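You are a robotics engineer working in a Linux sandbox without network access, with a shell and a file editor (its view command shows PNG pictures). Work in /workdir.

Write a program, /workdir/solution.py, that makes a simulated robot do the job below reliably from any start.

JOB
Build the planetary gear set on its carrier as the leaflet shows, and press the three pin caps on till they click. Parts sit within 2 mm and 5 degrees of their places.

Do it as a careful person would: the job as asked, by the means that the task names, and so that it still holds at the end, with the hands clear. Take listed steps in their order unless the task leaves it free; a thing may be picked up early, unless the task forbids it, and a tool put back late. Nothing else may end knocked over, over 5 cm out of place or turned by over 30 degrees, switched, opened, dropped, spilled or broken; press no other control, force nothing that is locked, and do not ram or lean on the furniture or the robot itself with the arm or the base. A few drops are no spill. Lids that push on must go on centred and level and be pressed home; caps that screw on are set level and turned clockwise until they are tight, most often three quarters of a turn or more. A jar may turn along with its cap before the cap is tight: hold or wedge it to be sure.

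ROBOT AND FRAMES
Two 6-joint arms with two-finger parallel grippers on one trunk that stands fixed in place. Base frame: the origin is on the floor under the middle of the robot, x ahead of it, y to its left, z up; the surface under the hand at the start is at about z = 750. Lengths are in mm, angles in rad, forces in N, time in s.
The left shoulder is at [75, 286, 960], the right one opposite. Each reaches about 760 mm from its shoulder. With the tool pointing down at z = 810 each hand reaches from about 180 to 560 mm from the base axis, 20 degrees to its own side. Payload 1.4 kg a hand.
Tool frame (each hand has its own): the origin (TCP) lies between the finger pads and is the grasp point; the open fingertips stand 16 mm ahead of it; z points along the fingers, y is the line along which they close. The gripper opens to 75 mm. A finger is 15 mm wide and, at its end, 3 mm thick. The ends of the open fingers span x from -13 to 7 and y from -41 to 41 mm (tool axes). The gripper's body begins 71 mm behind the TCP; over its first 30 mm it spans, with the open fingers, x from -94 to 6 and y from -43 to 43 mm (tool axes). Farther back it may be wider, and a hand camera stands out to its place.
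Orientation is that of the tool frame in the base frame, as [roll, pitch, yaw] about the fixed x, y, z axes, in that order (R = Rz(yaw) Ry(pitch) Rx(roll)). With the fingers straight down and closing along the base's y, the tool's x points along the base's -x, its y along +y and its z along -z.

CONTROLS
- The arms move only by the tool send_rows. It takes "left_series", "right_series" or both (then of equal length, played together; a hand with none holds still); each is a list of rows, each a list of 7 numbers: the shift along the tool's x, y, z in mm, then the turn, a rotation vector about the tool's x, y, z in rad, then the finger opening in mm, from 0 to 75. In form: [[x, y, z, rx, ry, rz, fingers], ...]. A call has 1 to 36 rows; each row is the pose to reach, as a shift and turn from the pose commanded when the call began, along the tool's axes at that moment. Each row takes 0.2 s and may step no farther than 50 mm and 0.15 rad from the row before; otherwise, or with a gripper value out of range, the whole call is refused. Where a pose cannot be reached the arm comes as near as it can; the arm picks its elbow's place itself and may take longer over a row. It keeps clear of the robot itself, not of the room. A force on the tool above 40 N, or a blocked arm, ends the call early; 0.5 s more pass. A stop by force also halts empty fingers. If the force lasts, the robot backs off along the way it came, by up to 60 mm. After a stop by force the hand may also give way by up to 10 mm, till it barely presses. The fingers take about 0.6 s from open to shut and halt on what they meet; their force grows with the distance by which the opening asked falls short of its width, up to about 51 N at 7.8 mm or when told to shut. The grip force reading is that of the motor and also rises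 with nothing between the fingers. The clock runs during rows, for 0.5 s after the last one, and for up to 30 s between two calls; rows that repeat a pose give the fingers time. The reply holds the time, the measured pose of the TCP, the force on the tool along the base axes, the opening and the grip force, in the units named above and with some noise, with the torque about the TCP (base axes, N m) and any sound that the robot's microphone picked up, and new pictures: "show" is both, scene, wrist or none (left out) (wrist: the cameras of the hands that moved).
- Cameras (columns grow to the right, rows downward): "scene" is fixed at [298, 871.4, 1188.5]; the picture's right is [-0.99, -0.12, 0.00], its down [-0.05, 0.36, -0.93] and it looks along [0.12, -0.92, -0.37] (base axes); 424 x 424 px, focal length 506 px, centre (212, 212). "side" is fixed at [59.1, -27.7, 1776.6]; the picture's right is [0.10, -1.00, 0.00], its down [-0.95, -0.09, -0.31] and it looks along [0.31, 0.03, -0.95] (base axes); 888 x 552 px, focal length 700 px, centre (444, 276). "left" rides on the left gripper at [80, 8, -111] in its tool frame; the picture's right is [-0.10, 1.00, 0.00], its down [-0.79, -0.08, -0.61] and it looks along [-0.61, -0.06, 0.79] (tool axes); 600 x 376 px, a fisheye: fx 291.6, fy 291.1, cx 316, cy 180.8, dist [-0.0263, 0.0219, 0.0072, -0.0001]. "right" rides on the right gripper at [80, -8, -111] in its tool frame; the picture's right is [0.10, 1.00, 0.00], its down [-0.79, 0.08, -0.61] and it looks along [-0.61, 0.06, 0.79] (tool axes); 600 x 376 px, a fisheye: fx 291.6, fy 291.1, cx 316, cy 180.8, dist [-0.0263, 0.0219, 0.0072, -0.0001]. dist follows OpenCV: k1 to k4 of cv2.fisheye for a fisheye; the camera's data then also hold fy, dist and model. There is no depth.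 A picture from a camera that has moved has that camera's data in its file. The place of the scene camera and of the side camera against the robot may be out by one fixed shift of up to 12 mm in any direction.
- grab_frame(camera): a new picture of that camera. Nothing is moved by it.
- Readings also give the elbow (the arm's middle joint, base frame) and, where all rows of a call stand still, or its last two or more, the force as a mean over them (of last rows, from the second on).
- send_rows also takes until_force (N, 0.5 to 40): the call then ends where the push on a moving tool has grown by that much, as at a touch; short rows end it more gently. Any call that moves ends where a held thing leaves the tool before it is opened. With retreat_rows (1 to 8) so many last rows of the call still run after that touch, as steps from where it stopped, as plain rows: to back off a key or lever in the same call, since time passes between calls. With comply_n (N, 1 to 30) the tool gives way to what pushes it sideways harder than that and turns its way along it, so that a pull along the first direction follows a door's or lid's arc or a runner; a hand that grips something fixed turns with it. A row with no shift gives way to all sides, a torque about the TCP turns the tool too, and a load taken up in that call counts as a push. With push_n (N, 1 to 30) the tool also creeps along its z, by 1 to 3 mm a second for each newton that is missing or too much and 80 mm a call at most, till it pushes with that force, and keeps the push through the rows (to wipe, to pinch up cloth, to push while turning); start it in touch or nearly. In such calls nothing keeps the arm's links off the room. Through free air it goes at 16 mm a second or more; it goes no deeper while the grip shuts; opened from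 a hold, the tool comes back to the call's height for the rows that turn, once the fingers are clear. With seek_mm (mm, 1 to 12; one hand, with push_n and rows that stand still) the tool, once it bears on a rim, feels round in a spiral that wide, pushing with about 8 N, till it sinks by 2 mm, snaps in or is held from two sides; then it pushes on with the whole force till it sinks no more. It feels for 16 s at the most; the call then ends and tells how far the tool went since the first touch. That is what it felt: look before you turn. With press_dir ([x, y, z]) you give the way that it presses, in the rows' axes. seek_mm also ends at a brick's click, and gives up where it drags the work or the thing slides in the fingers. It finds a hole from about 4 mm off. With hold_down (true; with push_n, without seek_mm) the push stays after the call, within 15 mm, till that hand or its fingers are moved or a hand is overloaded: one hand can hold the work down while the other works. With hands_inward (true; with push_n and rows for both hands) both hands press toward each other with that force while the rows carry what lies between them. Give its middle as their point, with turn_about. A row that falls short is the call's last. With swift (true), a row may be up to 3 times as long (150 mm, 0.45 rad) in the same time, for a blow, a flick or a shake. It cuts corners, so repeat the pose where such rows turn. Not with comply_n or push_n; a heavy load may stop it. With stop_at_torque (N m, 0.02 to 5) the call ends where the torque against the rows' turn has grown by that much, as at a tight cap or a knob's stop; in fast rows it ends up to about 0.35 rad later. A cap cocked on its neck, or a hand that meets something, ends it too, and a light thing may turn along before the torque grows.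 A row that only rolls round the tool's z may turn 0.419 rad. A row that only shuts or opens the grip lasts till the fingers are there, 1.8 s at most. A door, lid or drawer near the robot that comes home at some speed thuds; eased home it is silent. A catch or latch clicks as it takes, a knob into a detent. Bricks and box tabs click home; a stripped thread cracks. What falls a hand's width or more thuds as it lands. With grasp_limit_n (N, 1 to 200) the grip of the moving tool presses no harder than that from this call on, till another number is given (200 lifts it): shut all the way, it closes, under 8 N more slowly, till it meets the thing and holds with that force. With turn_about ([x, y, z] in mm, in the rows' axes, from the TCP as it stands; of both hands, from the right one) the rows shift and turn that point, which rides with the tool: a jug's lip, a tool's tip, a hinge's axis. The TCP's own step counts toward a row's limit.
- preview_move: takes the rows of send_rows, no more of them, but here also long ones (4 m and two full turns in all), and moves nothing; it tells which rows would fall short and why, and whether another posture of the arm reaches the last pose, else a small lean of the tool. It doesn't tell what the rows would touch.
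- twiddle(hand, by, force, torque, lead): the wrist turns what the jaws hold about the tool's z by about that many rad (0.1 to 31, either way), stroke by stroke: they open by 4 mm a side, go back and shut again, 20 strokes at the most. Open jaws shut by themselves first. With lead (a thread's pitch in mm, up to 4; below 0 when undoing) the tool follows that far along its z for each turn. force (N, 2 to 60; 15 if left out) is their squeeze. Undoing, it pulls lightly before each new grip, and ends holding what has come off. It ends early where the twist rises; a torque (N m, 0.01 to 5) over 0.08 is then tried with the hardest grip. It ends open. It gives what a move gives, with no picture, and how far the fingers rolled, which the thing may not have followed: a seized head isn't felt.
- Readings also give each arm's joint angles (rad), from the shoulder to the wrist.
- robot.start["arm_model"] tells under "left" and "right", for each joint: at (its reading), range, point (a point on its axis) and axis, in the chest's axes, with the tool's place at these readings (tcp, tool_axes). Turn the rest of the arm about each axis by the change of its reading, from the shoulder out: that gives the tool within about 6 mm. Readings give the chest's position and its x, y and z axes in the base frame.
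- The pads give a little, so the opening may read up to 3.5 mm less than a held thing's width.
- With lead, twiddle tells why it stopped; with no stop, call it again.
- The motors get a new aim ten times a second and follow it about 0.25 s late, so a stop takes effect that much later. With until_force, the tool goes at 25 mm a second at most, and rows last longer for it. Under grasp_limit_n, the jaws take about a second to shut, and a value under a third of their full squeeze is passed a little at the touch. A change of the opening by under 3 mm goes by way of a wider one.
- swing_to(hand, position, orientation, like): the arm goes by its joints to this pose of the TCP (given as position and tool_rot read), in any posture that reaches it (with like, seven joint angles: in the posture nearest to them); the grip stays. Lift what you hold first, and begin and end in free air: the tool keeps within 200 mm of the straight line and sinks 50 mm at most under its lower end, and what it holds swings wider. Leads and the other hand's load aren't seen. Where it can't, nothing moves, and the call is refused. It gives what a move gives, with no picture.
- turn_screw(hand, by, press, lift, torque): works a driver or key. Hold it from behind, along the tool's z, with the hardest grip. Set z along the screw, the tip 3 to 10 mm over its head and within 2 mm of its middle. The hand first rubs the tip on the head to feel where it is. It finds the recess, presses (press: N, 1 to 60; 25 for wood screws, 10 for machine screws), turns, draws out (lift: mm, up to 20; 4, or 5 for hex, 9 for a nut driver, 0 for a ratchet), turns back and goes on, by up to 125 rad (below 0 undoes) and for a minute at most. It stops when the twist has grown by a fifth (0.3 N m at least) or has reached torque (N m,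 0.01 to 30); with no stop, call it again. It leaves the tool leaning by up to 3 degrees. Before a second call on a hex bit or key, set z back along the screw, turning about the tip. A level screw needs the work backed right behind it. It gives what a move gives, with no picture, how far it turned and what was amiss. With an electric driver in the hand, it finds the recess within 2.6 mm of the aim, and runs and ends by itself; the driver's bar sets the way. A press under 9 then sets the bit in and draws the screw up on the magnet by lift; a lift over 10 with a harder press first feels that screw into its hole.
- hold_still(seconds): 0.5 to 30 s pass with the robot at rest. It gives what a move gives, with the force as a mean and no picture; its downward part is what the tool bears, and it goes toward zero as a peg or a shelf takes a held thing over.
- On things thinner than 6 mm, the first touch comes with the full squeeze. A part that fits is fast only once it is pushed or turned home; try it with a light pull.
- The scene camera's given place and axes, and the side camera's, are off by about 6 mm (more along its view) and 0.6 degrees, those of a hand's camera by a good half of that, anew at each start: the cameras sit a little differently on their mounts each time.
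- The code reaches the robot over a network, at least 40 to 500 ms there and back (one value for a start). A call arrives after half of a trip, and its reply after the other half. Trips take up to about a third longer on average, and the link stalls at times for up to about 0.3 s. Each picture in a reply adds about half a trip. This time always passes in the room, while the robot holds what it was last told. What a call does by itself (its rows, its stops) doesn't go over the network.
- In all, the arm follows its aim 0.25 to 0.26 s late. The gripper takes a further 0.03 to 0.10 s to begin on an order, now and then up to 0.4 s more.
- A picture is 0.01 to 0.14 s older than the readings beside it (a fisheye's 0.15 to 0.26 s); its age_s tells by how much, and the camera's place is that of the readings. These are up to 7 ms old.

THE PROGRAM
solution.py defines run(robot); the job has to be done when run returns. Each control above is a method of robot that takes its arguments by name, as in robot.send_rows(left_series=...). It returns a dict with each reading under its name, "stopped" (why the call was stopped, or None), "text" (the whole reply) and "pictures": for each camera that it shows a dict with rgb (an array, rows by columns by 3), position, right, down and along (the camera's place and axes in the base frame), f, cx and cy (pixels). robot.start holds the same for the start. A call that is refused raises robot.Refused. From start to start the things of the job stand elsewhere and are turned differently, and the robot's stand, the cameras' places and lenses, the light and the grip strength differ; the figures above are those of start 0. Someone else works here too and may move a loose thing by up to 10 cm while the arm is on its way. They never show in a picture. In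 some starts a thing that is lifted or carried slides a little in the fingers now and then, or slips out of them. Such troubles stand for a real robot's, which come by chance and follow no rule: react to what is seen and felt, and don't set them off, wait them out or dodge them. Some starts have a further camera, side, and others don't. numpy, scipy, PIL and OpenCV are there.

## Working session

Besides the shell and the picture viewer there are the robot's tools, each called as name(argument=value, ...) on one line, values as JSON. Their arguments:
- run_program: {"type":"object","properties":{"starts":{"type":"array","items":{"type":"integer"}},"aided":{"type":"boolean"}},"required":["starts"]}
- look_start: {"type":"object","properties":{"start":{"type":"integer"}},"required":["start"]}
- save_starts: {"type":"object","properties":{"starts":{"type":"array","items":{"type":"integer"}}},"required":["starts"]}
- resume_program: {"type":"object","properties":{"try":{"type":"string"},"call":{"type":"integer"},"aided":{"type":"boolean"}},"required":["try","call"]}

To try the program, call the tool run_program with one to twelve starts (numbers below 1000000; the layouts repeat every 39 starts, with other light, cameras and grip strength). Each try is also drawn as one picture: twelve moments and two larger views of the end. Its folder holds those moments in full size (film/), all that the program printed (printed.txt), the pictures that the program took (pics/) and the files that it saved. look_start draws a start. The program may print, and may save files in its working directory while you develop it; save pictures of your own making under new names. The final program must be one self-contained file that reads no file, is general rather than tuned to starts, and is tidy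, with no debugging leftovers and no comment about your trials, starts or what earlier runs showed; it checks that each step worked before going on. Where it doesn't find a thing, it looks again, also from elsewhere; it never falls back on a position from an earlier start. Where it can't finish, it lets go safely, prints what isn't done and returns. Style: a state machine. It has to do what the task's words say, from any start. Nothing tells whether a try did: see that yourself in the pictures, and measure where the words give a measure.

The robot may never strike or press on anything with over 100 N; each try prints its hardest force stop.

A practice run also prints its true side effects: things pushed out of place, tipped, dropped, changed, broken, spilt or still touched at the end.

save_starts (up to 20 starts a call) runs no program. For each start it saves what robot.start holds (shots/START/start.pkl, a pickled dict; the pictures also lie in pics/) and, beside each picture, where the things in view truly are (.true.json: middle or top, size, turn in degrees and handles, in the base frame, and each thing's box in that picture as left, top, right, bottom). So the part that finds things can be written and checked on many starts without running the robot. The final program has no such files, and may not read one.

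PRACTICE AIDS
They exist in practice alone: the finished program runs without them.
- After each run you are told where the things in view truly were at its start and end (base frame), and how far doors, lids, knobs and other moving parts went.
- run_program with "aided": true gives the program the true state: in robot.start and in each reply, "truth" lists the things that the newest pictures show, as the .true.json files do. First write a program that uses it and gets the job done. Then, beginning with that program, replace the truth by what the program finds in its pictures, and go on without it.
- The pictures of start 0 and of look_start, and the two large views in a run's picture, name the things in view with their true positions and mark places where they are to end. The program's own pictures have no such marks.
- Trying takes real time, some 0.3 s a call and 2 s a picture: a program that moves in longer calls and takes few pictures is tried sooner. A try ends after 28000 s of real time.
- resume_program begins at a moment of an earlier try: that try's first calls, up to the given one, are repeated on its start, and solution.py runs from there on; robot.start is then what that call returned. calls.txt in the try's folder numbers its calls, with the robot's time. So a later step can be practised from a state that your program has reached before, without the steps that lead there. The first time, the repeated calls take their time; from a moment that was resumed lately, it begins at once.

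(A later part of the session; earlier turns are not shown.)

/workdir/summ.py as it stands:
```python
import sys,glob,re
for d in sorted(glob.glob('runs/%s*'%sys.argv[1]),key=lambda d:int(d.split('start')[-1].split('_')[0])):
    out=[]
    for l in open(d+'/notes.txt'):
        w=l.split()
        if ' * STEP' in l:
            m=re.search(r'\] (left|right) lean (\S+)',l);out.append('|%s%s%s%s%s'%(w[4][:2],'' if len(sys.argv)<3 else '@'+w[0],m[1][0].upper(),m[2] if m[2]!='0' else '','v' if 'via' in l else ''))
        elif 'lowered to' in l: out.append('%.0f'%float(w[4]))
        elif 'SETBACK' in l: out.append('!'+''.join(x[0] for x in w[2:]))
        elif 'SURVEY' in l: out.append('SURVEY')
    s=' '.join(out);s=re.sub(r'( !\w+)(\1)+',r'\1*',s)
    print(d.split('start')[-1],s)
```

```bash
cd /workdir && cat src/60_plan.py src/70_handle.py
```

```text
# ---------------------------------------------------------------- choosing a grip

LEANS = np.array([0, 10, -10, 20, -20, 30, -30, 40, 50, 52]) * DEG
AROUND = np.arange(0, 360, 10) * DEG
CARRY_HEIGHT = 852.0                       # nothing on the table reaches so high
HOVER = 56.0                               # height over its seat at which a part arrives
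HANDOVER = np.array([320.0, 20.0])         # a place that both arms reach well
STOP_COST = 3.0
FINGER_ROOM = 5.0                          # gap on either side of a part between open fingers


@dataclass(frozen=True)
class Grip:
    """A way of standing the hand over an upright part."""
    kind: Kind
    lean: float
    heading: float
    side: int = 0           # on which side of the tool the axis of a part gripped aside lies
    cost: float = 0.0

    def pose(self, part_pose):
        """The tool's pose; the part's axis crosses the pads where they reach lowest."""
        hold, axes = self.kind.hold, tool_axes(self.heading, self.lean)
        overlap = min(3.0, 0.75 * (self.kind.height - hold.tips))
        slope, way = abs(np.tan(self.lean)) + 1e-6, 1 if self.lean >= 0 else -1
        ahead = way * np.clip(overlap * (1 / slope - slope) / 2, 0, 7)
        corner = carry(upright(part_pose[:3, 3], self.heading), [-ahead, -self.side * hold.aside, hold.tips])
        return frame(axes, corner - axes @ (FINGERTIP * [way, 1, 1]))

    @property
    def carry_height(self):
        """The tool's height at which both it and the part clear everything."""
        return max(SAFE_HEIGHT, CARRY_HEIGHT + self.kind.hold.sag + self.pose(np.eye(4))[2, 3])


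def crowding(world, points, obstacles):
    """A cost for hand points that come close to parts, to the stand or to anything else on the table."""
    gaps = [solid.clearance(carry(inverse(part.pose), points)) for part in obstacles for solid in part.shape.solids]
    gaps.append(max(-2.0, world.mat.clearance(points)))
    return float(np.sum(np.maximum(0, 1 - np.array(gaps) / 7) ** 2) * 4 + 50 * (min(gaps[:-1], default=1) < 0.5))


def grips_at(arm, kind, part_pose, lean, side, headings, obstacles):
    """The grips at a place that the arm can reach, the roomiest first."""
    points = hand_points(kind.hold.width + 2 * FINGER_ROOM)
    near = [part for part in obstacles if length(part.place - part_pose[:2, 3]) < part.kind.radius + 170]
    out = part_pose[:3, 3] - arm.chain.base
    grips = []
    for heading in headings:
        askew = abs(wrapped(heading - np.arctan2(out[1], out[0])))
        if askew < 105 * DEG:
            grip = Grip(kind, lean, heading, side)
            pose = grip.pose(part_pose)
            cost = crowding(arm.world, carry(pose, points), near) + 0.3 * askew ** 2
            cost += 12 * (not past_stand(part_pose[:3, 3] - [8, 0, 0], carry(raised(pose, 25), arm.given_mount[:3, 3])))
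            cost += 6 * sum(length(place - part_pose[:2, 3]) < 12 and abs(wrapped(heading - failed)) < 25 * DEG
                            for place, failed in arm.world.failures)
            grips.append(replace(grip, cost=cost))
    for grip in sorted(grips, key=lambda grip: grip.cost):
        pose = grip.pose(part_pose)
        above = [raised(pose, 38)]
        if part_pose[2, 3] > TABLE + 25:
            above = [raised(pose, HOVER), raised(replace(grip, lean=lean - 7 * DEG).pose(part_pose), 25)]
        if grip.cost < 40 and arm.reaches(pose, 0.1) and arm.overhead(pose, grip.carry_height) is not None:
            postures = [arm.angles_for(high) for high in above]
            if min(map(arm.chain.slack, postures)) > 0.03:
                yield replace(grip, cost=grip.cost + (max(0.0, EASY_ELBOW - postures[0][2]) / 0.2) ** 2)


@dataclass
class Route:
    """How one arm takes a part from where it is to a goal: its seat, or a stop on the table."""
    arm: Arm
    pick: Grip
    put: Grip
    goal: np.ndarray
    cost: float

    @property
    def final(self):
        return self.goal[2, 3] > TABLE + 1


def plan_route(arms, part, goal):
    """The best route of one of the arms for a part to the goal pose, or None."""
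    kind, final, best = part.kind, goal[2, 3] > TABLE + 1, None
    turned, slant = final and kind is SPIDER, part.slant
    uphill = np.arctan2(slant[0], -slant[1]) + np.array([0, 180, 10, 190, -10, 170]) * DEG
    approaches = uphill if part.aslant else AROUND
    for lean, arm, side in product(LEANS, arms, (-1, 1) if kind.hold.aside else (0,)):
        awkward = (lean / ((15 if final else 25) * DEG)) ** 2 + (lean < 0)
        if best and best.cost < awkward:
            continue
        obstacles = [other for other in arm.world.standing() if other is not part and other.belief > 1]
        for pick in islice(grips_at(arm, kind, part.pose, lean, side, approaches, obstacles), 12 if turned else 1):
            headings = pick.heading + yaw_of(goal) - yaw_of(part.pose) + np.arange(3) * 2 * np.pi / 3 if turned else AROUND
            for put in islice(grips_at(arm, kind, goal, lean, side, headings, obstacles), 1):
                cost = awkward + pick.cost + put.cost
                if not best or cost < best.cost:
                    best = Route(arm, pick, put, goal, cost)
    return best


def free_spots(world, kind, near):
    """Poses on the table where a part can be set down with room around it, the handiest first."""
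    places = np.stack(np.meshgrid(np.arange(260.0, 500, 12), np.arange(-300.0, 400, 12)), -1).reshape(-1, 2)
    gaps = [length(places - part.place) - part.kind.radius - 20 * (part.kind is CARRIER) for part in world.standing()]
    room = np.min(gaps + [world.mat.at(world.mat.room, places)], 0) - kind.radius
    score = np.where(room > 14, np.minimum(room, 40) - length(places - near) / 8, -np.inf)
    while np.isfinite(score.max()):
        place = places[score.argmax()]
        yield upright([*place, TABLE])
        score[length(places - place) < 70] = -np.inf


def plan(arms, part, seat):
    """The route straight to the seat or, where that is awkward, to a stop on the way."""
    world = arms[0].world
    world.mat.refresh(world.standing())
    direct = None if part.kind is WASHER and part.perched else plan_route(arms, part, seat)
    if direct and (part.handed or direct.cost < STOP_COST + 1):
        return direct
    for spot in islice(free_spots(world, part.kind, HANDOVER), 6):
        first = plan_route(arms, part, spot)
        second = first and plan_route(arms, replace(part, pose=spot, normals=[]), seat)
        if second:
            return direct if direct and direct.cost < first.cost + STOP_COST + second.cost else first
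    return direct


def plan_turn(arms, carrier, angle):
    """The arm and the grip with which the seated sun is most easily turned by an angle."""
    seat = carrier.pose @ upright(SUN_STEP.seat)
    for lean, arm in product(LEANS, arms):
        grips = list(grips_at(arm, SUN, seat, lean, 0, AROUND, []))
        pairs = [(a, b) for a, b in product(grips, grips) if abs(wrapped(b.heading - a.heading - angle)) < DEG]
        if pairs:
            return arm, min(pairs, key=lambda pair: pair[0].cost + pair[1].cost)[0]
    raise Setback("neither arm can turn the sun")


# ---------------------------------------------------------------- handling a part

SEATED = 4.0                # a part that stops this near its seat is on it
SNAP_LIMIT = 17.0           # the hardest push on a cap
CARRY_GAP = 18.0            # between a carried part and what it passes over
CLEAR_SIGHT = 0.5           # support of a fit that needs no second look
ATTEMPTS = ((0, 0, 0), (0, 0, 1), (2, 0, -1), (-2, 0, 0.5), (0, 1.5, -0.5), (0, -1.5, 0))   # ahead, aside, share of the twist


@dataclass
class Load:
    """A part in the fingers."""
    arm: Arm
    kind: Kind
    grip: Grip
    expected: np.ndarray    # its pose in the tool's frame, from where the fingers closed
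    held: np.ndarray        # the same, from pictures
    support: float = 0.1    # of the fit that this rests on

    def still_there(self):
        return abs(self.arm.opening - self.kind.hold.width + 1) < 4

    def check(self):
        if not self.still_there():
            raise Setback(f"the {self.kind.name} has slipped out")

    def tool_for(self, grip, pose, height=0.0, turn=0.0):
        """The tool's pose that brings the part to this height over a pose."""
        heading = grip.heading + turn
        if self.kind is SPIDER and pose[2, 3] > TABLE + 1:
            heading -= wrapped(yaw_of(frame(tool_axes(grip.heading, grip.lean)) @ self.held) - yaw_of(pose), 2 * np.pi / 3)
        axes = tool_axes(heading, grip.lean)
        return frame(axes, pose[:3, 3] + height * UP - axes @ self.held[:3, 3])

    def gauge(self, view=None):
        """See how the part lies in the fingers, unless an earlier picture has shown that clearly."""
        if self.support < CLEAR_SIGHT:
            view = view or self.arm.look()[0]
            fit = fit_shape(view, self.kind, view.tool @ self.expected, spread_of(2, 0.2, 0.7 * DEG, 2 * DEG), 8)
            moved = change_to(inverse(view.tool) @ fit.pose, self.expected)  # dev
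            note("gauge", moved[:3], moved[3:] / DEG, "%.2f %.2f" % (fit.support, fit.seen)); keep("gauge " + self.kind.name, view, (self.kind, fit.pose, "%.2f" % fit.support))
            if fit.support > self.support + 0.15:
                self.held, self.support = inverse(view.tool) @ fit.pose, fit.support

    def watch(self, carrier=None):
        """See whether the part has slid down in the fingers and, in the same picture, where the hand is over the carrier."""
        self.check()
        kind, view = self.kind, self.arm.look()[0]
        self.gauge(view)
        pose, spread = view.tool @ self.held, spread_of(0.3, 2, 0.7 * DEG, 1 * DEG)
        slides = np.arange(0, np.clip(kind.height - kind.hold.tips - 3, 1, 10), 3)
        fits = [fit_shape(view, kind, raised(pose, -slide), spread, 2) for slide in slides]
        fit = max(fits, key=lambda fit: fit.support - 0.12 * (pose[2, 3] - fit.pose[2, 3] > 3.5))
        items = [(self.kind, fit.pose, "%.2f" % fit.support)]  # dev
        note("held", " ".join("%.1f:%.2f" % (f.pose[2, 3] - pose[2, 3], f.support) for f in fits), change_to(fit.pose, pose)[:2], change_to(fit.pose, pose)[3:] / DEG)
        if fit.support > 0.18 and pose[2, 3] - fit.pose[2, 3] > 3.5:
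            self.held, self.support = inverse(view.tool) @ fit.pose, fit.support
            say("SLID")
        if carrier:
            fit = take_bearings(self.arm, view, carrier, kind, view.tool @ self.held)
            keep("held " + self.kind.name, view, *items, (carrier.shape, fit.pose, "%.2f" % fit.support))
            if fit.seen > 0.1 and fit.support < 0.15:
                raise Setback("the carrier is not where it was")

    def bring(self, goal):
        """Carry the part to a pose of the tool, slowly and low, so that it has not far to fall if it slips."""
        arm, mat = self.arm, self.arm.world.mat
        underside = polar(self.kind.radius * np.array([[0.5], [1]]), AROUND).reshape(-1, 3)
        points, skyline = np.vstack([hand_points(arm.opening), carry(self.held, underside)]), mat.skyline(arm.world.standing())

        def rise(pose):
            places = carry(pose, points)
            return np.max(mat.at(skyline, places) - places[:, 2]) + CARRY_GAP + 1.5 * self.kind.hold.sag

        arm.travel(goal, self.grip.carry_height, 20, rise)

    def release(self):
        self.arm.relax(self.kind.hold.weight * self.still_there(), self.held[:3, 3])
        self.arm.grip(max(self.kind.hold.width, self.arm.opening) + 8)


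def pick_up(arm, grip, part):
    """Close the fingers on a part where a last look shows it."""
    kind = part.kind
    seen = part.pose if part.perched else upright([*part.place, TABLE], yaw_of(part.pose))
    arm.order = kind.hold.width + 2 * FINGER_ROOM
    arm.travel(raised(grip.pose(seen), kind.height - kind.hold.tips + 17 + 12 * part.aslant), SAFE_HEIGHT)
    if not part.aslant:
        view, _ = arm.look()
        fit = fit_shape(view, kind, seen, spread_of(4, 0.5, 0.5 * DEG, 3 * DEG), 10)
        keep("pre " + kind.name, view, (kind, fit.pose, "%.2f" % fit.support))
        note("pregrasp", kind.name, change_to(fit.pose, seen)[:3], "%.2f %.2f" % (fit.support, fit.seen))
        if fit.support < 0.22:
            raise Setback(f"the {kind.name} is no longer there")
        seen = upright([*fit.pose[:2, 3], seen[2, 3]], yaw_of(fit.pose))
    goal = grip.pose(seen)
    if kind is WASHER:
        arm.descend(raised(goal, -6), free=10, push=2.5, sway=1.2)
    elif arm.descend(goal, sway=1.5) > 4:
        raise Setback(f"the fingers met something on their way round the {kind.name}")
    held = inverse(arm.pose) @ seen
    held[1, 3] = grip.side * kind.hold.aside
    if kind is RING:
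        held[0, 3] = (inverse(goal) @ seen)[0, 3] - 4
    load = Load(arm, kind, grip, held, held)
    arm.grip(0)
    note("gripped", arm.opening, change_to(arm.pose, goal)[:3], "held", load.held[:3, 3])
    if not load.still_there():
        load.release()
        raise Setback(f"the fingers did not close on the {kind.name}")
    if kind is not CAP:     # which cannot be told from its shadow until it is lifted
        load.gauge()
    return load


def set_down(load, grip, spot):
    """Stand the part on the table. Returns its pose."""
    arm = load.arm
    load.bring(load.tool_for(grip, spot, 22 + load.kind.hold.sag))
    load.watch()
    arm.descend(load.tool_for(grip, spot, -6), free=10, push=2, sway=1.2, point=load.held[:3, 3])
    load.check()
    pose = arm.pose @ load.held
    load.release()
    return upright([*pose[:2, 3], TABLE], yaw_of(pose))


def feel_for_pin(load, hover):
    """Push a part with a wide bore against the pin inside it from three sides. Returns how far off the pin is."""
    arm, point = load.arm, load.held[:3, 3]
    arm.descend(hover, free=11, point=point)
    wanted, places = arm.reading_for(hover), []
    for way in polar(1, np.arange(3) * 2 * np.pi / 3):
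        arm.wiggle(arm.pushing(shifted(wanted, 4 * way), 1.2 * way - UP, point))
        places.append(carry(arm.reading, point) - carry(wanted, point))
    note("felt", *places, np.mean(places, 0))
    return np.mean(places, 0) * [1, 1, 0]


def lower(load, goal, free):
    """Lower the part towards a goal, rocking it wherever it is held up. Returns the height at which it ends."""
    arm, point, hold, stalls = load.arm, load.held[:3, 3], load.kind.hold, 0
    height = arm.descend(goal, free, point=point)
    while height > SEATED + 3 and stalls < 2:
        say("  blocked at %.1f" % (height - 3), change_to(arm.pose, raised(goal, 3))[:2])
        before, height = height, arm.rock(goal, point, hold.tilt * DEG, hold.twist * DEG)
        if height < before - 2.5:
            height = arm.descend(goal, np.inf, point=point)
        else:
            stalls += 1
    load.check()
    return height


def press(load):
    """Push a cap down until it clicks. Returns whether it did."""
    arm = load.arm
    level = arm.reading
    for force in np.arange(6, SNAP_LIMIT, 2.5):
        if not arm.clicked:
            arm.send(arm.line_to(arm.pushing(level, -force * UP, load.held[:3, 3]), 3))
            note("press", force, arm.pose[:3, 3], arm.force)
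    return arm.clicked


def insert(load, grip, carrier, step):
    """Lower the part onto its seat; where it does not go in, lift it and try a little aside."""
    arm, kind, entry = load.arm, load.kind, step.entry - step.seat[2]
    load.bring(load.tool_for(grip, carrier.pose @ upright(step.seat), min(HOVER, entry + 34)))
    arm.clicked = False
    for ahead, aside, turn in ATTEMPTS:
        load.watch(carrier)
        arm.descend(load.tool_for(grip, carrier.pose @ upright(step.seat), entry + 8))
        load.watch(carrier)
        seat, turn = carrier.pose @ upright(step.seat), turn * kind.hold.twist * DEG
        target, free = shifted(seat, spin(grip.heading * UP) @ [ahead, aside, 0]), entry + 4
        if kind is PLANET:
            target, free = shifted(seat, feel_for_pin(load, load.tool_for(grip, seat, 23, turn))), np.inf
        goal = load.tool_for(grip, target, -3, turn)
        height = lower(load, goal, free) - 3
        say("  lowered to %.1f" % height, change_to(arm.pose, load.tool_for(grip, seat, 0, turn))[:3], arm.force)
        if height < SEATED and (kind is not CAP or press(load)):
            return
        arm.relax()
        arm.wiggle(raised(arm.aim, entry + 20 + kind.hold.sag - height))
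    raise Setback(f"the {kind.name} does not go in")


def on_seat(arm, carrier, step):
    """Whether a new picture shows the step's part on its seat. A planet is known by the washer that it hides."""
    kind, view = step.kind, arm.look()[0]
    base = take_bearings(arm, view, carrier, kind, carrier.pose @ upright(step.seat))
    seat = base.pose @ upright(step.seat)
    if kind is PLANET:
        washer = carry(seat, polar(10.3, AROUND))
        orange = sample(view.cues()[..., TopView.ORANGE], view.project(washer))
        note("seated?", kind.name, "base %.2f" % base.support, "shown %.2f orange %.2f" % (view.shows(washer).mean(), np.mean(orange > 0.5)))
        keep("after " + kind.name, view, (carrier.shape, base.pose), (kind, seat))
        return view.shows(washer).mean() > 0.6 and np.mean(orange > 0.5) < 0.1
    fit = fit_shape(view, kind, seat, spread_of(0.3, 1.5, 0.5 * DEG, 1 * DEG), 2, [(base.pose, carrier.shape.solids)])
    note("seated?", kind.name, "base %.2f" % base.support, "%.1f:%.2f %.2f" % (fit.pose[2, 3] - seat[2, 3], fit.support, fit.seen))
    keep("after " + kind.name, view, (carrier.shape, base.pose), (kind, fit.pose, "%.2f" % fit.support))
    return fit.support > 0.25 and fit.pose[2, 3] - seat[2, 3] < SEATED


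def ring_offset(arm, carrier):
    """How far a new picture shows the ring off the carrier's axis, and the direction in which that is surest."""
    view, shape = arm.look()[0], carrier.shape
    pose = take_bearings(arm, view, carrier, RING, carrier.pose).pose
    ring = fit_shape(view, replace(shape, edges=RING.edges), pose, TRACKING, 7)
    core = fit_shape(view, shape.core, ring.pose, spread_of(3, 0.02, 0.01 * DEG, 2 * DEG), 7)
    note("ring off", (ring.pose - core.pose)[:2, 3], "%.2f %.2f" % (ring.support, core.support), unit(np.cross(UP, view.eye - pose[:3, 3])))
    keep("ring off", view, (shape.core, core.pose), (RING, ring.pose))
    if ring.support < 0.3 or core.support < 0.2:
        raise Setback("the ring cannot be measured")
    return (ring.pose - core.pose)[:3, 3] * [1, 1, 0], unit(np.cross(UP, view.eye - pose[:3, 3]))


def measure_ring(arm, carrier):
    """The ring's offset from the carrier's axis, as seen from two sides."""
    weights, total = np.zeros((3, 3)), np.zeros(3)
    for askew in (45, -45):
        pose = vantage(arm, carrier.pose[:3, 3] + RING.height * UP, 220, askew * DEG)
        if pose is not None:
            arm.travel(pose, SAFE_HEIGHT)
            offset, across = ring_offset(arm, carrier)
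            weight = np.outer(across, across) + 0.2 * np.eye(3)
            weights, total = weights + weight, total + weight @ offset
    if not weights.any():
        raise Setback("there is no view of the ring")
    return np.linalg.solve(weights, total)


def turn_gears(arm, grip, carrier, angle):
    """Turn the sun by its hub: driven by three planets at once, the ring moves to their middle."""
    arm.order = SUN.hold.width + 2 * FINGER_ROOM
    arm.travel(raised(grip.pose(carrier.pose @ upright(SUN_STEP.seat)), 36), SAFE_HEIGHT)
    take_bearings(arm, arm.look()[0], carrier, RING, carrier.pose)
    seat = carrier.pose @ upright(SUN_STEP.seat)
    if arm.descend(grip.pose(seat), sway=1.5) > 6:
        raise Setback("the fingers met something on their way round the sun")
    arm.grip(0)
    offset = change_to(arm.reading, arm.reading_for(grip.pose(seat)))[:3] - 2 * UP
    headings = grip.heading + np.linspace(0, angle, 16)
    arm.send([shifted(arm.reading_for(replace(grip, heading=heading).pose(seat)), offset) for heading in headings])
    note("turned", grip.lean / DEG, grip.heading / DEG, offset, "lead", change_to(arm.aim, arm.reading)[:3], change_to(arm.aim, arm.reading)[3:] / DEG, arm.force, arm.opening)
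    arm.relax()
    arm.grip(SUN.hold.width + 2 * FINGER_ROOM)
    arm.shift(40 * UP, 8)
    arm.grip(FULL_OPEN)
```

```bash
cd /workdir && cat src/80_job.py src/debug.py dev_run.py build.sh strip.py exp_turn.py; diff src_025/70_handle.py src/70_handle.py
```

```text
# ---------------------------------------------------------------- the job

PATIENCE = 10               # setbacks borne in one step
MISSES = 6                  # parts of the map that may fail to show before the table is surveyed anew
SURVEYS = 3                 # such surveys for one step
CENTRED = 1.4               # how far off the carrier's axis the ring may stay
GEAR_TURNS = (60, -60, 40, -40)     # degrees by which the sun is turned to bring it there


class Job:
    """The state machine: each state is a method that returns the next one."""

    def __init__(self, robot):
        self.robot, self.world = robot, World()
        self.arms = [Arm(robot, hand, self.world) for hand in HANDS]
        self.steps, self.turns, self.parked, self.clues = list(LEAFLET), list(GEAR_TURNS), [], []
        self.setbacks = self.misses = self.surveys = 0
        self.carrier = self.part = self.route = self.load = None
        self.centred = False

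    def run(self):
        state = self.calibrate
        state = resumed(self) or state  # dev
        while state:
            try:
                checkpoint(self, state)
                state = state()
            except (Setback, self.robot.Refused, np.linalg.LinAlgError) as trouble:
                print("Setback:", trouble)
                note("SETBACK", trouble)
                self.setbacks += 1
                state = self.recover if self.setbacks < PATIENCE + 3 else self.give_up if self.setbacks < PATIENCE + 6 else None

    @property
    def seat(self):
        return self.carrier.pose @ upright(self.steps[0].seat)

    def park(self, arm):
        if arm not in self.parked:
            side = 1 if arm.hand == "left" else -1
            arm.travel(frame(tool_axes(side * 30 * DEG, 10 * DEG), [280, side * 420, 1000]), SAFE_HEIGHT)
            self.parked.append(arm)

    def use(self, arm):
        """Clear the way for this arm."""
        for other in self.arms:
            if other is not arm:
                self.park(other)
        self.parked = [other for other in self.parked if other is not arm]
        return arm

    def look_at(self, arm, target, distance, askew=0.0):
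        """Observe a point from above, if the arm can. Returns the parts that it saw."""
        pose = vantage(arm, target, distance, askew)
        if pose is None:
            return []
        self.use(arm).travel(pose, SAFE_HEIGHT)
        if arm.order < FULL_OPEN:
            arm.grip(FULL_OPEN)
        return observe(arm)

    def all_found(self, kind):
        return sum(part.belief > 1 for part in self.world.of_kind(kind)) >= sum(step.kind is kind for step in self.steps)

    # ------------------------------------------------------------ states

    def calibrate(self):
        for arm in self.arms:
            self.carrier = calibrate_arm(self.use(arm), self.carrier)
        return self.survey

    def survey(self):
        for arm in reversed(self.arms):
            survey_side(self.use(arm), self.surveys)
        for p in sorted(self.world.standing(), key=lambda p: p.kind.name): note("map", p.kind.name, p.pose[:3, 3], "%.1f" % p.belief, p.slant / DEG)  # dev
        return self.choose

    def choose(self):
        """Settle on the part for the next step."""
        if not self.steps:
            return self.finish
        if self.setbacks >= PATIENCE:
            return self.give_up
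        if self.clues:
            return self.search
        if self.steps[0].kind is SPIDER and self.turns and not self.centred:
            return self.centre
        for self.part in self.world.of_kind(self.steps[0].kind) if self.misses < MISSES else ():
            self.route = plan(self.arms, self.part, self.seat)
            if self.route:
                return self.inspect
        self.misses, self.surveys = 0, self.surveys + 1
        say("SURVEY for", self.steps[0].kind.name)
        return self.survey if self.surveys <= SURVEYS else self.give_up

    def search(self):
        """Look round the place where a part was lost."""
        target = np.array([*self.clues.pop(), TABLE])
        say("SEARCH", self.steps[0].kind.name, target)
        arm = min(self.arms, key=lambda arm: length(target - arm.chain.base) - 80 * (arm not in self.parked))
        for distance, askew in ((300, 0), (260, 45), (260, -45)):
            if not self.all_found(self.steps[0].kind):
                self.look_at(arm, target, distance, askew * DEG)
        return self.choose

    def inspect(self):
        """Make sure from close by that the part is what and where the map says; a washer's slant takes two views."""
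        part, arm, sightings = self.part, self.route.arm, 0
        for askew in (0, 40, -40):
            sightings += part in self.look_at(arm, part.pose[:3, 3], 215, askew * DEG)
            sure = sightings > (part.kind is WASHER) and part.belief > 1.5
            if sure or not part.present:
                break
        note("inspected", part.kind.name, part.pose[:3, 3], "%.1f" % part.belief, part.slant / DEG, sightings)
        self.route = sure and plan(self.arms, part, self.seat)
        if self.route:
            return self.pick
        say("not confirmed", part.kind.name, part.place, "%.1f" % part.belief, sightings)
        part.present, self.clues, self.misses = False, [part.place], self.misses + 1
        return self.choose

    def pick(self):
        r = self.route  # dev
        say("STEP", 15 - len(self.steps), self.part.kind.name, self.part.pose[:3, 3], r.arm.hand, "lean %.0f pick %.0f put %.0f" % (r.pick.lean / DEG, r.pick.heading / DEG, r.put.heading / DEG), "cost %.1f" % r.cost, "" if r.final else "via %s" % r.goal[:2, 3])
        arm, part = self.use(self.route.arm), self.part
        self.world.failures.append((part.place, self.route.pick.heading))
        self.load = pick_up(arm, self.route.pick, part)
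        part.present = False
        self.world.mat.vacate(part)
        arm.relax()
        arm.shift(25 * UP, 6)
        self.load.check()
        self.load.gauge()
        return self.place if self.route.final else self.set_aside

    def set_aside(self):
        pose = set_down(self.load, self.route.put, self.route.goal)
        self.world.parts.append(Part(self.load.kind, pose, belief=5, handed=True))
        self.load = None
        return self.choose

    def place(self):
        load, arm, step = self.load, self.load.arm, self.steps[0]
        self.world.failures.append((self.seat[:2, 3], self.route.put.heading))
        insert(load, self.route.put, self.carrier, step)
        load.release()
        self.load = None
        arm.shift((step.entry - step.seat[2] + 20) * UP, 8)
        return self.check

    def check(self):
        """See that the part has stayed on its seat, from other sides if need be."""
        step, arm = self.steps[0], self.route.arm
        arm.grip(FULL_OPEN)
        seen = on_seat(arm, self.carrier, step)
        for askew in (0, 50, -50):
            pose = None if seen else vantage(arm, self.seat[:3, 3], 190, askew * DEG)
            if pose is not None:
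                say("CHECK AGAIN")
                arm.travel(pose, SAFE_HEIGHT)
                seen = on_seat(arm, self.carrier, step)
        if not seen:
            self.clues = [self.carrier.place]
            raise Setback(f"the {step.kind.name} has not stayed on its seat")
        self.carrier.build_on(self.steps.pop(0))
        self.world.failures.clear()
        self.setbacks = self.misses = self.surveys = 0
        return self.choose

    def centre(self):
        """The ring has play in its teeth: turn the gears and see whether that has brought it onto the carrier's axis."""
        angle = self.turns.pop(0) * DEG
        arm, grip = plan_turn(self.arms, self.carrier, angle)
        turn_gears(self.use(arm), grip, self.carrier, angle)
        offset = measure_ring(arm, self.carrier)
        say("RING", offset)
        self.centred = length(offset) < CENTRED
        return self.choose

    def recover(self):
        """Get a hand that still holds its part rid of it, and begin the step anew."""
        load = self.load
        if load and load.still_there():
            load.arm.relax()
            self.world.mat.refresh(self.world.standing())
            for spot in islice(free_spots(self.world, load.kind, self.part.place), 12):
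                for grip in grips_at(load.arm, load.kind, spot, load.grip.lean, load.grip.side, AROUND, self.world.standing()):
                    self.route = Route(load.arm, load.grip, grip, spot, 0)
                    return self.set_aside
            raise Setback(f"there is no place for the {load.kind.name}")
        if load:
            self.clues, self.load = [self.part.place, load.arm.pose[:2, 3]], None
        for arm in self.arms:
            if not arm.order:
                arm.grip(arm.opening + 2 * FINGER_ROOM)
        return self.choose if self.carrier else self.calibrate

    def give_up(self):
        if self.load:
            load, self.load = self.load, None
            load.arm.descend(raised(load.arm.pose, TABLE - load.arm.pose[2, 3]), free=np.inf)
            load.release()
        return self.finish

    def finish(self):
        for arm in self.arms:
            self.park(arm)


def run(robot):
    job = Job(robot)
    job.run()
    for step in job.steps:
        print(f"Not done: a {step.kind.name} is not in its place")
    if not job.centred:
        print("Not done: the ring has not been seen centred")


# ---- development hooks
import pickle, time, io, os
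LOG = []
np.set_printoptions(precision=2, suppress=True, linewidth=170)
def bare(lens): return {k: v for k, v in lens.items() if k != 'rgb'}
class Spy:
    def __init__(s, r): s.r = r; s.start = r.start; s.Refused = r.Refused; s.n = 0
    def __getattr__(s, name):
        f = getattr(s.r, name)
        def call(**kw):
            o = f(**kw); s.n += 1
            for pic in o.get('pictures', {}).values(): pic['sum'] = int(pic['rgb'].sum(dtype=np.int64))
            LOG.append(dict(name=name, kw=kw, o=dict(o, pictures={k: bare(v) for k, v in o.get('pictures', {}).items()}), n=s.n, t=time.time()))
            extra = [l for l in o.get('text', '').split('\n') if not l.startswith(('time:', 'left_', 'right_', 'chest', 'left joints', 'right joints')) and l.strip()]
            if extra: note('   ', {k: v for k, v in kw.items() if 'series' not in k}, ' | '.join(extra)[:200])
            return o
        return call
def _names():
    g = globals(); d = {id(v): k for k, v in g.items() if isinstance(v, (type, Kind)) and k[0] != '_' and getattr(v, '__module__', __name__) == __name__}
    d.update({id(s): ('step', i) for i, s in enumerate(LEAFLET)}); return d
def dump(obj, path):
    names = _names()
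    class P(pickle.Pickler):
        def persistent_id(s, o):
            if isinstance(o, Spy): return 'ROBOT'
            return names.get(id(o))
    with open(path, 'wb') as f: P(f, 2).dump(obj)
def load(path, robot=None):
    class U(pickle.Unpickler):
        def persistent_load(s, k):
            if k == 'ROBOT': return robot
            if isinstance(k, tuple): return LEAFLET[k[1]]
            return globals()[k]
    return U(open(path, 'rb')).load()
VIEWS = []
def keep(tag, view, *items):
    """Remember a view with the shapes fitted in it."""
    VIEWS.append(dict(tag=tag, lens=bare(view.lens), tool=view.tool.copy(), mount=view.mount, opening=view.opening, items=list(items), n=LOG[-1]['n'] if LOG else 0))
def save(**kw): dump(dict(LOG=LOG, VIEWS=VIEWS, **kw), 'log.pkl')
NOTES = []
def note(*a, show=False):
    t = ' '.join(str(x) for x in a); t = '%d %s' % (LOG[-1]['n'] if LOG else 0, t)
    with open('notes.txt', 'a') as f: f.write(t + '\n')
    if show: print(t)
def say(*a): note('*', *a)
CK = None
def checkpoint(job, state):
    note('STATE', state.__name__)
    if state.__name__ in ('choose', 'place'): dump((job, state.__name__), 'ck_%d.pkl' % job.robot.n)
CK = None
def checkpoint(job, state):
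    note('STATE', state.__name__)
    if state.__name__ in ('choose', 'place', 'centre'): dump((job, state.__name__), 'ck_%d.pkl' % job.robot.n)
def resumed(job): return getattr(job, job.resume) if hasattr(job, 'resume') else None
def run(robot):
    robot = Spy(robot); t = time.time()
    try:
        if CK:
            job, job.resume = load(CK, robot); robot.n = int(CK.split('_')[-1][:-4])
        else:
            job = Job(robot)
        job.run()
    finally:
        save(start=dict(robot.start, pictures={k: bare(v) for k, v in robot.start['pictures'].items()}), world=job.world); print('left to do', len(job.steps), 'real %.0f' % (time.time() - t))
#!/bin/bash
# build.sh [experiment.py]
cd /workdir; cat src/[0-9]*.py > core.py
if [ -n "$1" ]; then cat core.py src/debug.py "$@" > solution.py; else python3 strip.py; fi
python3 -c "import ast;ast.parse(open('/workdir/solution.py').read())"
import re,sys,ast
out=[]
for l in open('/workdir/core.py'):
    t=l.strip()
    if t.endswith('# dev') or re.match(r'(note|say|keep|checkpoint)\(',t): continue
    out.append(l)
s=''.join(out); ast.parse(s); open('/workdir/solution.py','w').write(s)
def centre(self):
    arm = self.use(self.route.arm)
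    def m(tag):
        o = measure_ring(arm, self.carrier); say("RING", tag, o); print(tag, o); return o
    o = m('start')
    for k, a in enumerate((60, -60, 60, -40)):
        print(turn_gears(arm, self.carrier, a * DEG)); o = m('turned %d' % a)
        if k < 3:
            push_ring(arm, self.carrier, polar(1.0, (330, 90, 210)[k] * DEG), 7); o = m('pushed')
    return self.choose
Job.centre = centre
6a7
> CARRY_GAP = 18.0            # between a carried part and what it passes over
41c42
<             moved = change_to(inverse(view.tool) @ fit.pose, self.expected)
---
>             moved = change_to(inverse(view.tool) @ fit.pose, self.expected)  # dev
55c56
<         items = [(self.kind, fit.pose, "%.2f" % fit.support)]
---
>         items = [(self.kind, fit.pose, "%.2f" % fit.support)]  # dev
62,65c63,77
<             items.append((carrier.shape, fit.pose, "%.2f" % fit.support))
<         keep("held " + self.kind.name, view, *items)
<         if carrier and fit.seen > 0.1 and fit.support < 0.15:
<             raise Setback("the carrier is not where it was")
---
>             keep("held " + self.kind.name, view, *items, (carrier.shape, fit.pose, "%.2f" % fit.support))
>             if fit.seen > 0.1 and fit.support < 0.15:
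>                 raise Setback("the carrier is not where it was")
> 
>     def bring(self, goal):
>         """Carry the part to a pose of the tool, slowly and low, so that it has not far to fall if it slips."""
>         arm, mat = self.arm, self.arm.world.mat
>         underside = polar(self.kind.radius * np.array([[0.5], [1]]), AROUND).reshape(-1, 3)
>         points, skyline = np.vstack([hand_points(arm.opening), carry(self.held, underside)]), mat.skyline(arm.world.standing())
> 
>         def rise(pose):
>             places = carry(pose, points)
>             return np.max(mat.at(skyline, places) - places[:, 2]) + CARRY_GAP + 1.5 * self.kind.hold.sag
> 
>         arm.travel(goal, self.grip.carry_height, 20, rise)
88,89c100
<         left = arm.descend(raised(goal, -6), free=10, push=2.5, sway=1.2) - 6
<         note("table touched at %.2f" % left)
---
>         arm.descend(raised(goal, -6), free=10, push=2.5, sway=1.2)
110c121
<     arm.travel(load.tool_for(grip, spot, 22 + load.kind.hold.sag), grip.carry_height)
---
>     load.bring(load.tool_for(grip, spot, 22 + load.kind.hold.sag))
160c171
<     arm.travel(load.tool_for(grip, carrier.pose @ upright(step.seat), min(HOVER, entry + 34)), grip.carry_height)
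---
>     load.bring(load.tool_for(grip, carrier.pose @ upright(step.seat), min(HOVER, entry + 34)))
212c223
<     weights, total = 1e-3 * np.eye(3), np.zeros(3)
---
>     weights, total = np.zeros((3, 3)), np.zeros(3)
219a231,232
>     if not weights.any():
>         raise Setback("there is no view of the ring")
223,239c236,250
< def push_ring(arm, carrier, offset, force):
<     """Push the ring back from the side where it stands out, with the back of a finger. Returns whether the arm gets there."""
<     way = unit(offset)
<     beside = shifted(carrier.pose, offset + 19 * way + 4 * UP)
<     grips = [replace(grip, cost=grip.cost + (lean / (25 * DEG)) ** 2) for lean, side in product(LEANS, (-1, 1))
<              for grip in grips_at(arm, RING, beside, lean, side, [np.arctan2(way[1], way[0]) + side * np.pi / 2], [])]
<     if not grips:
<         return False
<     start = min(grips, key=lambda grip: grip.cost).pose(beside)
<     arm.order = 0.0
<     arm.travel(raised(start, 28), SAFE_HEIGHT)
<     if arm.descend(start, sway=1.5) > 5:
<         raise Setback("the fingers met something beside the ring")
<     back, touch = arm.aim, arm.reading_for(shifted(start, -offset - 10 * way))
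<     arm.send(arm.line_to(arm.pushing(touch, -force * way, FINGERTIP), 2))
<     note("pushed", change_to(arm.reading, touch)[:3], "way", way, "lead", change_to(arm.aim, arm.reading)[:3], arm.force)
<     arm.send(arm.line_to(back, 4))
---
> def turn_gears(arm, grip, carrier, angle):
>     """Turn the sun by its hub: driven by three planets at once, the ring moves to their middle."""
>     arm.order = SUN.hold.width + 2 * FINGER_ROOM
>     arm.travel(raised(grip.pose(carrier.pose @ upright(SUN_STEP.seat)), 36), SAFE_HEIGHT)
>     take_bearings(arm, arm.look()[0], carrier, RING, carrier.pose)
>     seat = carrier.pose @ upright(SUN_STEP.seat)
>     if arm.descend(grip.pose(seat), sway=1.5) > 6:
>         raise Setback("the fingers met something on their way round the sun")
>     arm.grip(0)
>     offset = change_to(arm.reading, arm.reading_for(grip.pose(seat)))[:3] - 2 * UP
>     headings = grip.heading + np.linspace(0, angle, 16)
>     arm.send([shifted(arm.reading_for(replace(grip, heading=heading).pose(seat)), offset) for heading in headings])
>     note("turned", grip.lean / DEG, grip.heading / DEG, offset, "lead", change_to(arm.aim, arm.reading)[:3], change_to(arm.aim, arm.reading)[3:] / DEG, arm.force, arm.opening)
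>     arm.relax()
>     arm.grip(SUN.hold.width + 2 * FINGER_ROOM)
242d252
<     return True
```

```bash
cd /workdir && ls start0/pics runs/027_start318 | head -80; python3 summ.py 027 | head -80
```

```text
runs/027_start318:
calls.txt
ck_106.pkl
ck_121.pkl
ck_139.pkl
ck_153.pkl
ck_173.pkl
ck_187.pkl
ck_206.pkl
ck_220.pkl
ck_239.pkl
ck_254.pkl
ck_275.pkl
ck_291.pkl
ck_312.pkl
ck_326.pkl
ck_350.pkl
ck_364.pkl
ck_366.pkl
ck_371.pkl
ck_393.pkl
ck_407.pkl
ck_432.pkl
ck_446.pkl
ck_470.pkl
ck_486.pkl
ck_506.pkl
ck_525.pkl
ck_542.pkl
ck_560.pkl
ck_578.pkl
ck_591.pkl
ck_609.pkl
ck_621.pkl
ck_623.pkl
ck_628.pkl
ck_650.pkl
ck_664.pkl
ck_686.pkl
ck_701.pkl
ck_71.pkl
ck_720.pkl
ck_732.pkl
ck_753.pkl
ck_86.pkl
film
film.png
index.pkl
log.pkl
notes.txt
pics
printed.txt
solution.py

start0/pics:
000_left.json
000_left.png
000_right.json
000_right.png
000_scene.json
000_scene.png
000_side.json
000_side.png
311 |waRv |waL20 -0 |waR20 -1 |waR20 1 |beL20 -1 |beR20 1 |beR20 -2 |suL20 1 |plL30 19 18 -1 |plL30 -1 |plR20 -0 |riL10 0 |spL20 0 |caL30 0 |caRv |caL10 -0 |caL30 -0
312 |waRv |waL -1 |waR10 -0 |waR10 1 |beL20 -1 |beL20 !tbinlt |beR10 -1 |beL-10 -3 |suL -0 |plL -1 |plR -0 |plR10 -2 |riL 0 |spL !tfmsotwrts |spL 0 |caL10 1 |caR10 1 |caR10 0
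313 |waL -0 |waL10 -0 |waL10 -1 |beL10 -0 |beL -1 |beR10v !tbinlt |beRv |beL -2 |suL30 -0 |plL20 -1 |plL30 1 |plL 18 -1 |riL10 -1 |spL 0 |caL10 1 |caL10 -1 |caL -1
315 |waL10 0 |waL -1 |waRv |waL10 !sir1(hthtltttcpintmo |waL 0 |beL10 -0 |beL 0 |beRv !tbhso SURVEY SURVEY SURVEY SURVEY
317 |waL -1 |waR 0 |waR10 0 |beR10v |beL -2 |beL -2 |beR10 -1 |suL -1 |plR30 -1 |plR10 -2 |plR10 -1 |riL -1 |spL -0 |caR-20v !tadngt |caL-30 -0 |caL10 0 |caR10 7 0
318 |waR20 2 |waR10 -0 |waR 0 |beL10 -1 |beL -1 |beR10 -1 |suL10 -1 |plR20 -1 |plR10 !sir3(hthtltttcpintmo |plLv |plR -1 |plR10 -0 |riL -1 |spL10 1 |caL20 !sir7(hthtltttcpintmo |caR20v |caL10 0 |caR10 -1 |caR10 1
319 |waL -1 |waRv |waL -2 |waL -0 |beL10 -2 |beL -1 |beL10 0 |suL -0 |plL10 0 |plL30 -0 |plL -1 |riL -1 |spL 0 |caL 0 |caL10 1 |caL10 0
320 |waL30 !sir1(hthtltttcpintmo |waL30 !sir2(hthtltttcpintmo |waR10v |waL -0 |waL20 -0 |waL20 -0 |beL20 -2 |beL20 -1 |beR40 -1 |suL10 0 |plL20 -0 |plL10 0 |plL30 -3 |riL -2 |spL -0 |caL20 1 |caR30v |caL10 1 |caL30 -1
322 |waL20 -1 |waRv |waL -1 |waR10v !sir9(hthtltttcpintmo |waR10v !sir1(hthtltttcpintmo |waL10 -1 |beL20 -1 |beL20 -2 |beL -1 |suL20 -1 |plL20 19 -1 |plL -2 |plL10 -2 |riL 20 0 |spL -0 |caL 1 |caRv |caL10 0 |caL20 -0
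324 |waRv |waR30 0 |waR20 0 |waR -1 |beR30 -0 |beR20 -1 |beR20 -1 |suL20 -1 |plR30 0 |plL10 !tpinlt |plR20 -0 |plR -1 |riL10 0 |spL20 -0 |caR30 0 |caR20 0 |caR50v |caR20 0
338 |waL -0 |waRv |waL 0 |waL -0 |beR20v |beL -1 |beL20 -1 |beL -1 |suL -0 |plL10 -1 |plL20 -1 |plL20 -2 |riL !sir9(hthtltttcpintmo |riL -2 |spL -0 |caL 0 |caL10 2 |caR52v |caL 1
339 |waL30 0 |waL20 -1 |waR30 1 |beR40 0 |beR30 -0 |beR30 -2 |suL30 0 |plR40 0 |plR30 0 |plR30 0 |riL10 2 |spL20 -0 |caR40 1 |caR50v |caL20 !tfdncotc |caL20 8 8 8 1 |caR52v |caR30 2
```

```bash
cd /workdir && cat ringoff2.py show.py lib.py; grep -n "RING\|ring off\|turned" runs/027_start318/notes.txt | head -40
```

```text
from show import *
A=[]
for d in sorted(glob.glob('runs/%s*'%sys.argv[1])):
    D=views('/workdir/'+d);V=D['VIEWS'];row=[];offs=[]
    for v in V:
        if v['tag'] in ('after ring','after spider','after cap') and v['file']:
            view=v['view'];shape,base=v['items'][0][:2];k,p=v['items'][1][:2]
            solids=shape.solids+tuple(s.moved((inverse(base)@p)[:3,3]) for s in k.solids)
            inner=replace(shape,edges=tuple(e for e in shape.edges if e.radius<50),solids=solids);ring=replace(RING,solids=solids)
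            off=np.zeros(3);pose=base
            for _ in range(3):
                whole=replace(inner,edges=inner.edges+(RING.edges[0].moved(off),))
                w=fit_shape(view,whole,pose,spread_of(4,3,1*DEG,1.5*DEG),2);pose=w.pose
                f,b=(fit_shape(view,s,pose,spread_of(3,.02,.01*DEG,2*DEG),7) for s in (ring,inner))
                off=(inverse(b.pose)@f.pose)[:3,3];pose=b.pose
            o=f.pose[:2,3]-b.pose[:2,3];offs.append((o,unit(view.eye[:2]-pose[:2,3]),k.name))
            row.append('%s %s %.2f/%.2f'%(k.name[0],o.round(1),b.support,f.support))
    print(d[-3:],*row,sep=' | ')
    m=np.mean([o[0] for o in offs],0)
    A+=[(*(o-m),(o-m)@e) for o,e,k in offs]
A=np.array(A);print(A.std(0),A.mean(0))
#!/usr/bin/env python3
# show.py run [tag-substring|n:a-b] [scale] [raw]
import sys;sys.path.insert(0,'/workdir')
from lib import *
def views(run):
    d=run if '/' in run else (glob.glob(f'/workdir/runs/{run}')+glob.glob(f'/workdir/runs/{run}*'))[0]
    D=load(d+'/log.pkl');D['dir']=d;D['startno']=int(d.split('start')[-1].split('_')[0])
    if not os.path.exists(d+'/index.pkl'):
        pickle.dump({int(cv2.imread(f).sum(dtype=np.int64)):f for f in glob.glob(d+'/pics/*.png')},open(d+'/index.pkl','wb'))
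    idx=pickle.load(open(d+'/index.pkl','rb'))
    D['VIEWS']=[Lazy(v,file=idx.get(v['lens'].get('sum'))) for v in D['VIEWS']];D['idx']=idx
    return D
class Lazy(dict):
    def __missing__(v,k):
        if k!='view': raise KeyError(k)
        lens=v['lens'] if 'rgb' in v['lens'] else dict(v['lens'],rgb=cv2.imread(v['file'])[...,::-1])
        return View(lens,v['tool'],v['mount'],v['opening'])
if __name__=='__main__':
    a=sys.argv;V=views(a[1])['VIEWS'];sel=a[2] if len(a)>2 else ''
    if sel.startswith('n:'):
        rs=[list(map(int,r.split('-'))) for r in sel[2:].split(',')];V=[v for v in V if any(r[0]<=v['n']<=r[-1] for r in rs)]
    else: V=[v for v in V if sel in v['tag']]
    sc=int(a[3]) if len(a)>3 else 2;crop=(180,20,450,260) if 'full' not in a else (0,0,600,270)
    ims=[]
    for v in V[:12]:
        im=draw(v['view'],[] if 'raw' in a else v['items'],sc,crop=crop);cv2.putText(im,'%d %s'%(v['n'],v['tag']),(3,14),0,.5,(0,255,255));ims.append(im)
    print(len(V));mont(ims,'/workdir/v/a.png',cols=max(1,min(len(ims),1700//ims[0].shape[1])))
import glob,pickle,json,time,sys
from mont import mont
_src=''.join(open(f).read() for f in sorted(glob.glob('/workdir/src/[0-9]*.py')))
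open('/workdir/core.py','w').write(_src)
from core import *
exec(open('/workdir/src/debug.py').read())
np.set_printoptions(precision=2,suppress=True,linewidth=170)
NAMES={'pinion washer':WASHER,'needle bearing':BEARING,'planet pinion':PLANET,'sun pinion':SUN,'ring gear':RING,'carrier spider':SPIDER,'pin cap':CAP,'planet carrier':CARRIER}
def truth(s):
    th={}
    for f in glob.glob(f'/workdir/shots/{s%39}/pics/*.true.json'):
        for t in json.load(open(f))['things']:
            if t['name'] in NAMES: th[(t['name'],tuple(t['centre']))]=(NAMES[t['name']],np.array(t['centre']),t['yaw'],t['tilt'])
    return list(th.values())
def rawview(o,h):
    j=o['pictures'][h];T=frame(Rotation.from_euler('xyz',o[h+'_tool_rot']).as_matrix(),o[h+'_position'])
    C=frame(Rotation.from_matrix(np.array([j['right'],j['down'],j['along']]).T).as_matrix(),j['position'])
    return View(j,T,inverse(T)@C,o[h+'_width'])
def draw(view,items,scale=2,gamma=.65,crop=None):
    im=np.clip(255*(view.rgb[...,::-1]/255)**gamma,0,255).astype(np.uint8)
    im=cv2.resize(im,None,fx=scale,fy=scale,interpolation=cv2.INTER_CUBIC)
    for it in items:
        shape,pose=it[:2];txt=it[2] if len(it)>2 else ''
        p=trace_edges(view,shape.edges,shape.solids,pose)[0]
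        for u in view.project(carry(pose,p)):
            u=np.round((u+.5)*scale-.5).astype(int);cv2.circle(im,tuple(map(int,u)),1 if scale>3 else 0,(255,0,255),-1)
        u=view.project(pose[:3,3])*scale
        if txt: cv2.putText(im,txt,(int(u[0])+12,int(u[1])),0,.4,(0,255,255))
    if crop: im=im[crop[1]*scale:crop[3]*scale,crop[0]*scale:crop[2]*scale]
    return np.ascontiguousarray(im)
class Fake:
    def __init__(s,st): s.start=st
def replay(run):
    D=pickle.load(open(f'runs/{run}/log.pkl','rb'));W=World();A={h:Arm(Fake(D['start']),h,W) for h in HANDS}
    def view(h,i):
        o=D['LOG'][i]['o'];A[h]._note(o);return A[h].view_of(o['pictures'][h])
    return D,W,A,view
CARRIERS={}
def truth(s):
    th={}
    for f in glob.glob(f'/workdir/shots/{s%39}/pics/*.true.json'):
        for t in json.load(open(f))['things']:
            if t['name'] in NAMES: th[(t['name'],tuple(t['centre']))]=(NAMES[t['name']],np.array(t['centre']),t['yaw'],t['tilt'])
    return list(th.values())
501:517 turned 10.0 290.0 [ 0.35 -0.52 -3.7 ] lead [ 0.22 -1.04 -1.33] [-0.35  0.29  0.81] [-1.3  2.8  1.7] 21.1
503:523 ring off [1.19 0.55] 0.63 0.34 [ 0.14 -0.99  0.  ]
505:525 ring off [1.42 0.71] 0.83 0.39 [-0.99 -0.14  0.  ]
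506:525 * RING [1.4 0.6 0. ]
515:534 turned 10.0 350.0 [ 0.6  -1.06 -1.72] lead [ 0.17  1.44 -2.07] [ 0.67 -0.17 -0.85] [ 0.9 -1.6  1.6] 21.1
517:540 ring off [1.45 0.11] 0.55 0.38 [ 0.17 -0.99  0.  ]
519:542 ring off [2.38 0.64] 0.76 0.40 [-0.99 -0.17  0.  ]
520:542 * RING [2.29 0.31 0.  ]
530:552 turned 0.0 220.0 [-0.03 -0.18 -3.97] lead [-0.39 -1.74 -2.17] [-0.74  0.19  0.9 ] [-4.9  5.   0.5] 21.4
532:558 ring off [1.9  0.97] 0.60 0.41 [ 0.16 -0.99  0.  ]
534:560 ring off [2.04 0.99] 0.82 0.41 [-0.99 -0.13  0.  ]
535:560 * RING [2.02 0.99 0.  ]
545:570 turned 0.0 260.0 [ 0.91 -0.14 -2.89] lead [ 0.19  0.84 -1.34] [ 0.11 -0.47 -0.98] [ 0.1 -1.1  2.4] 21.4
547:576 ring off [-0.14  0.63] 0.48 0.37 [ 0.16 -0.99  0.  ]
549:578 ring off [2.22 0.8 ] 0.78 0.43 [-0.99 -0.15  0.  ]
550:578 * RING [1.86 0.92 0.  ]
```

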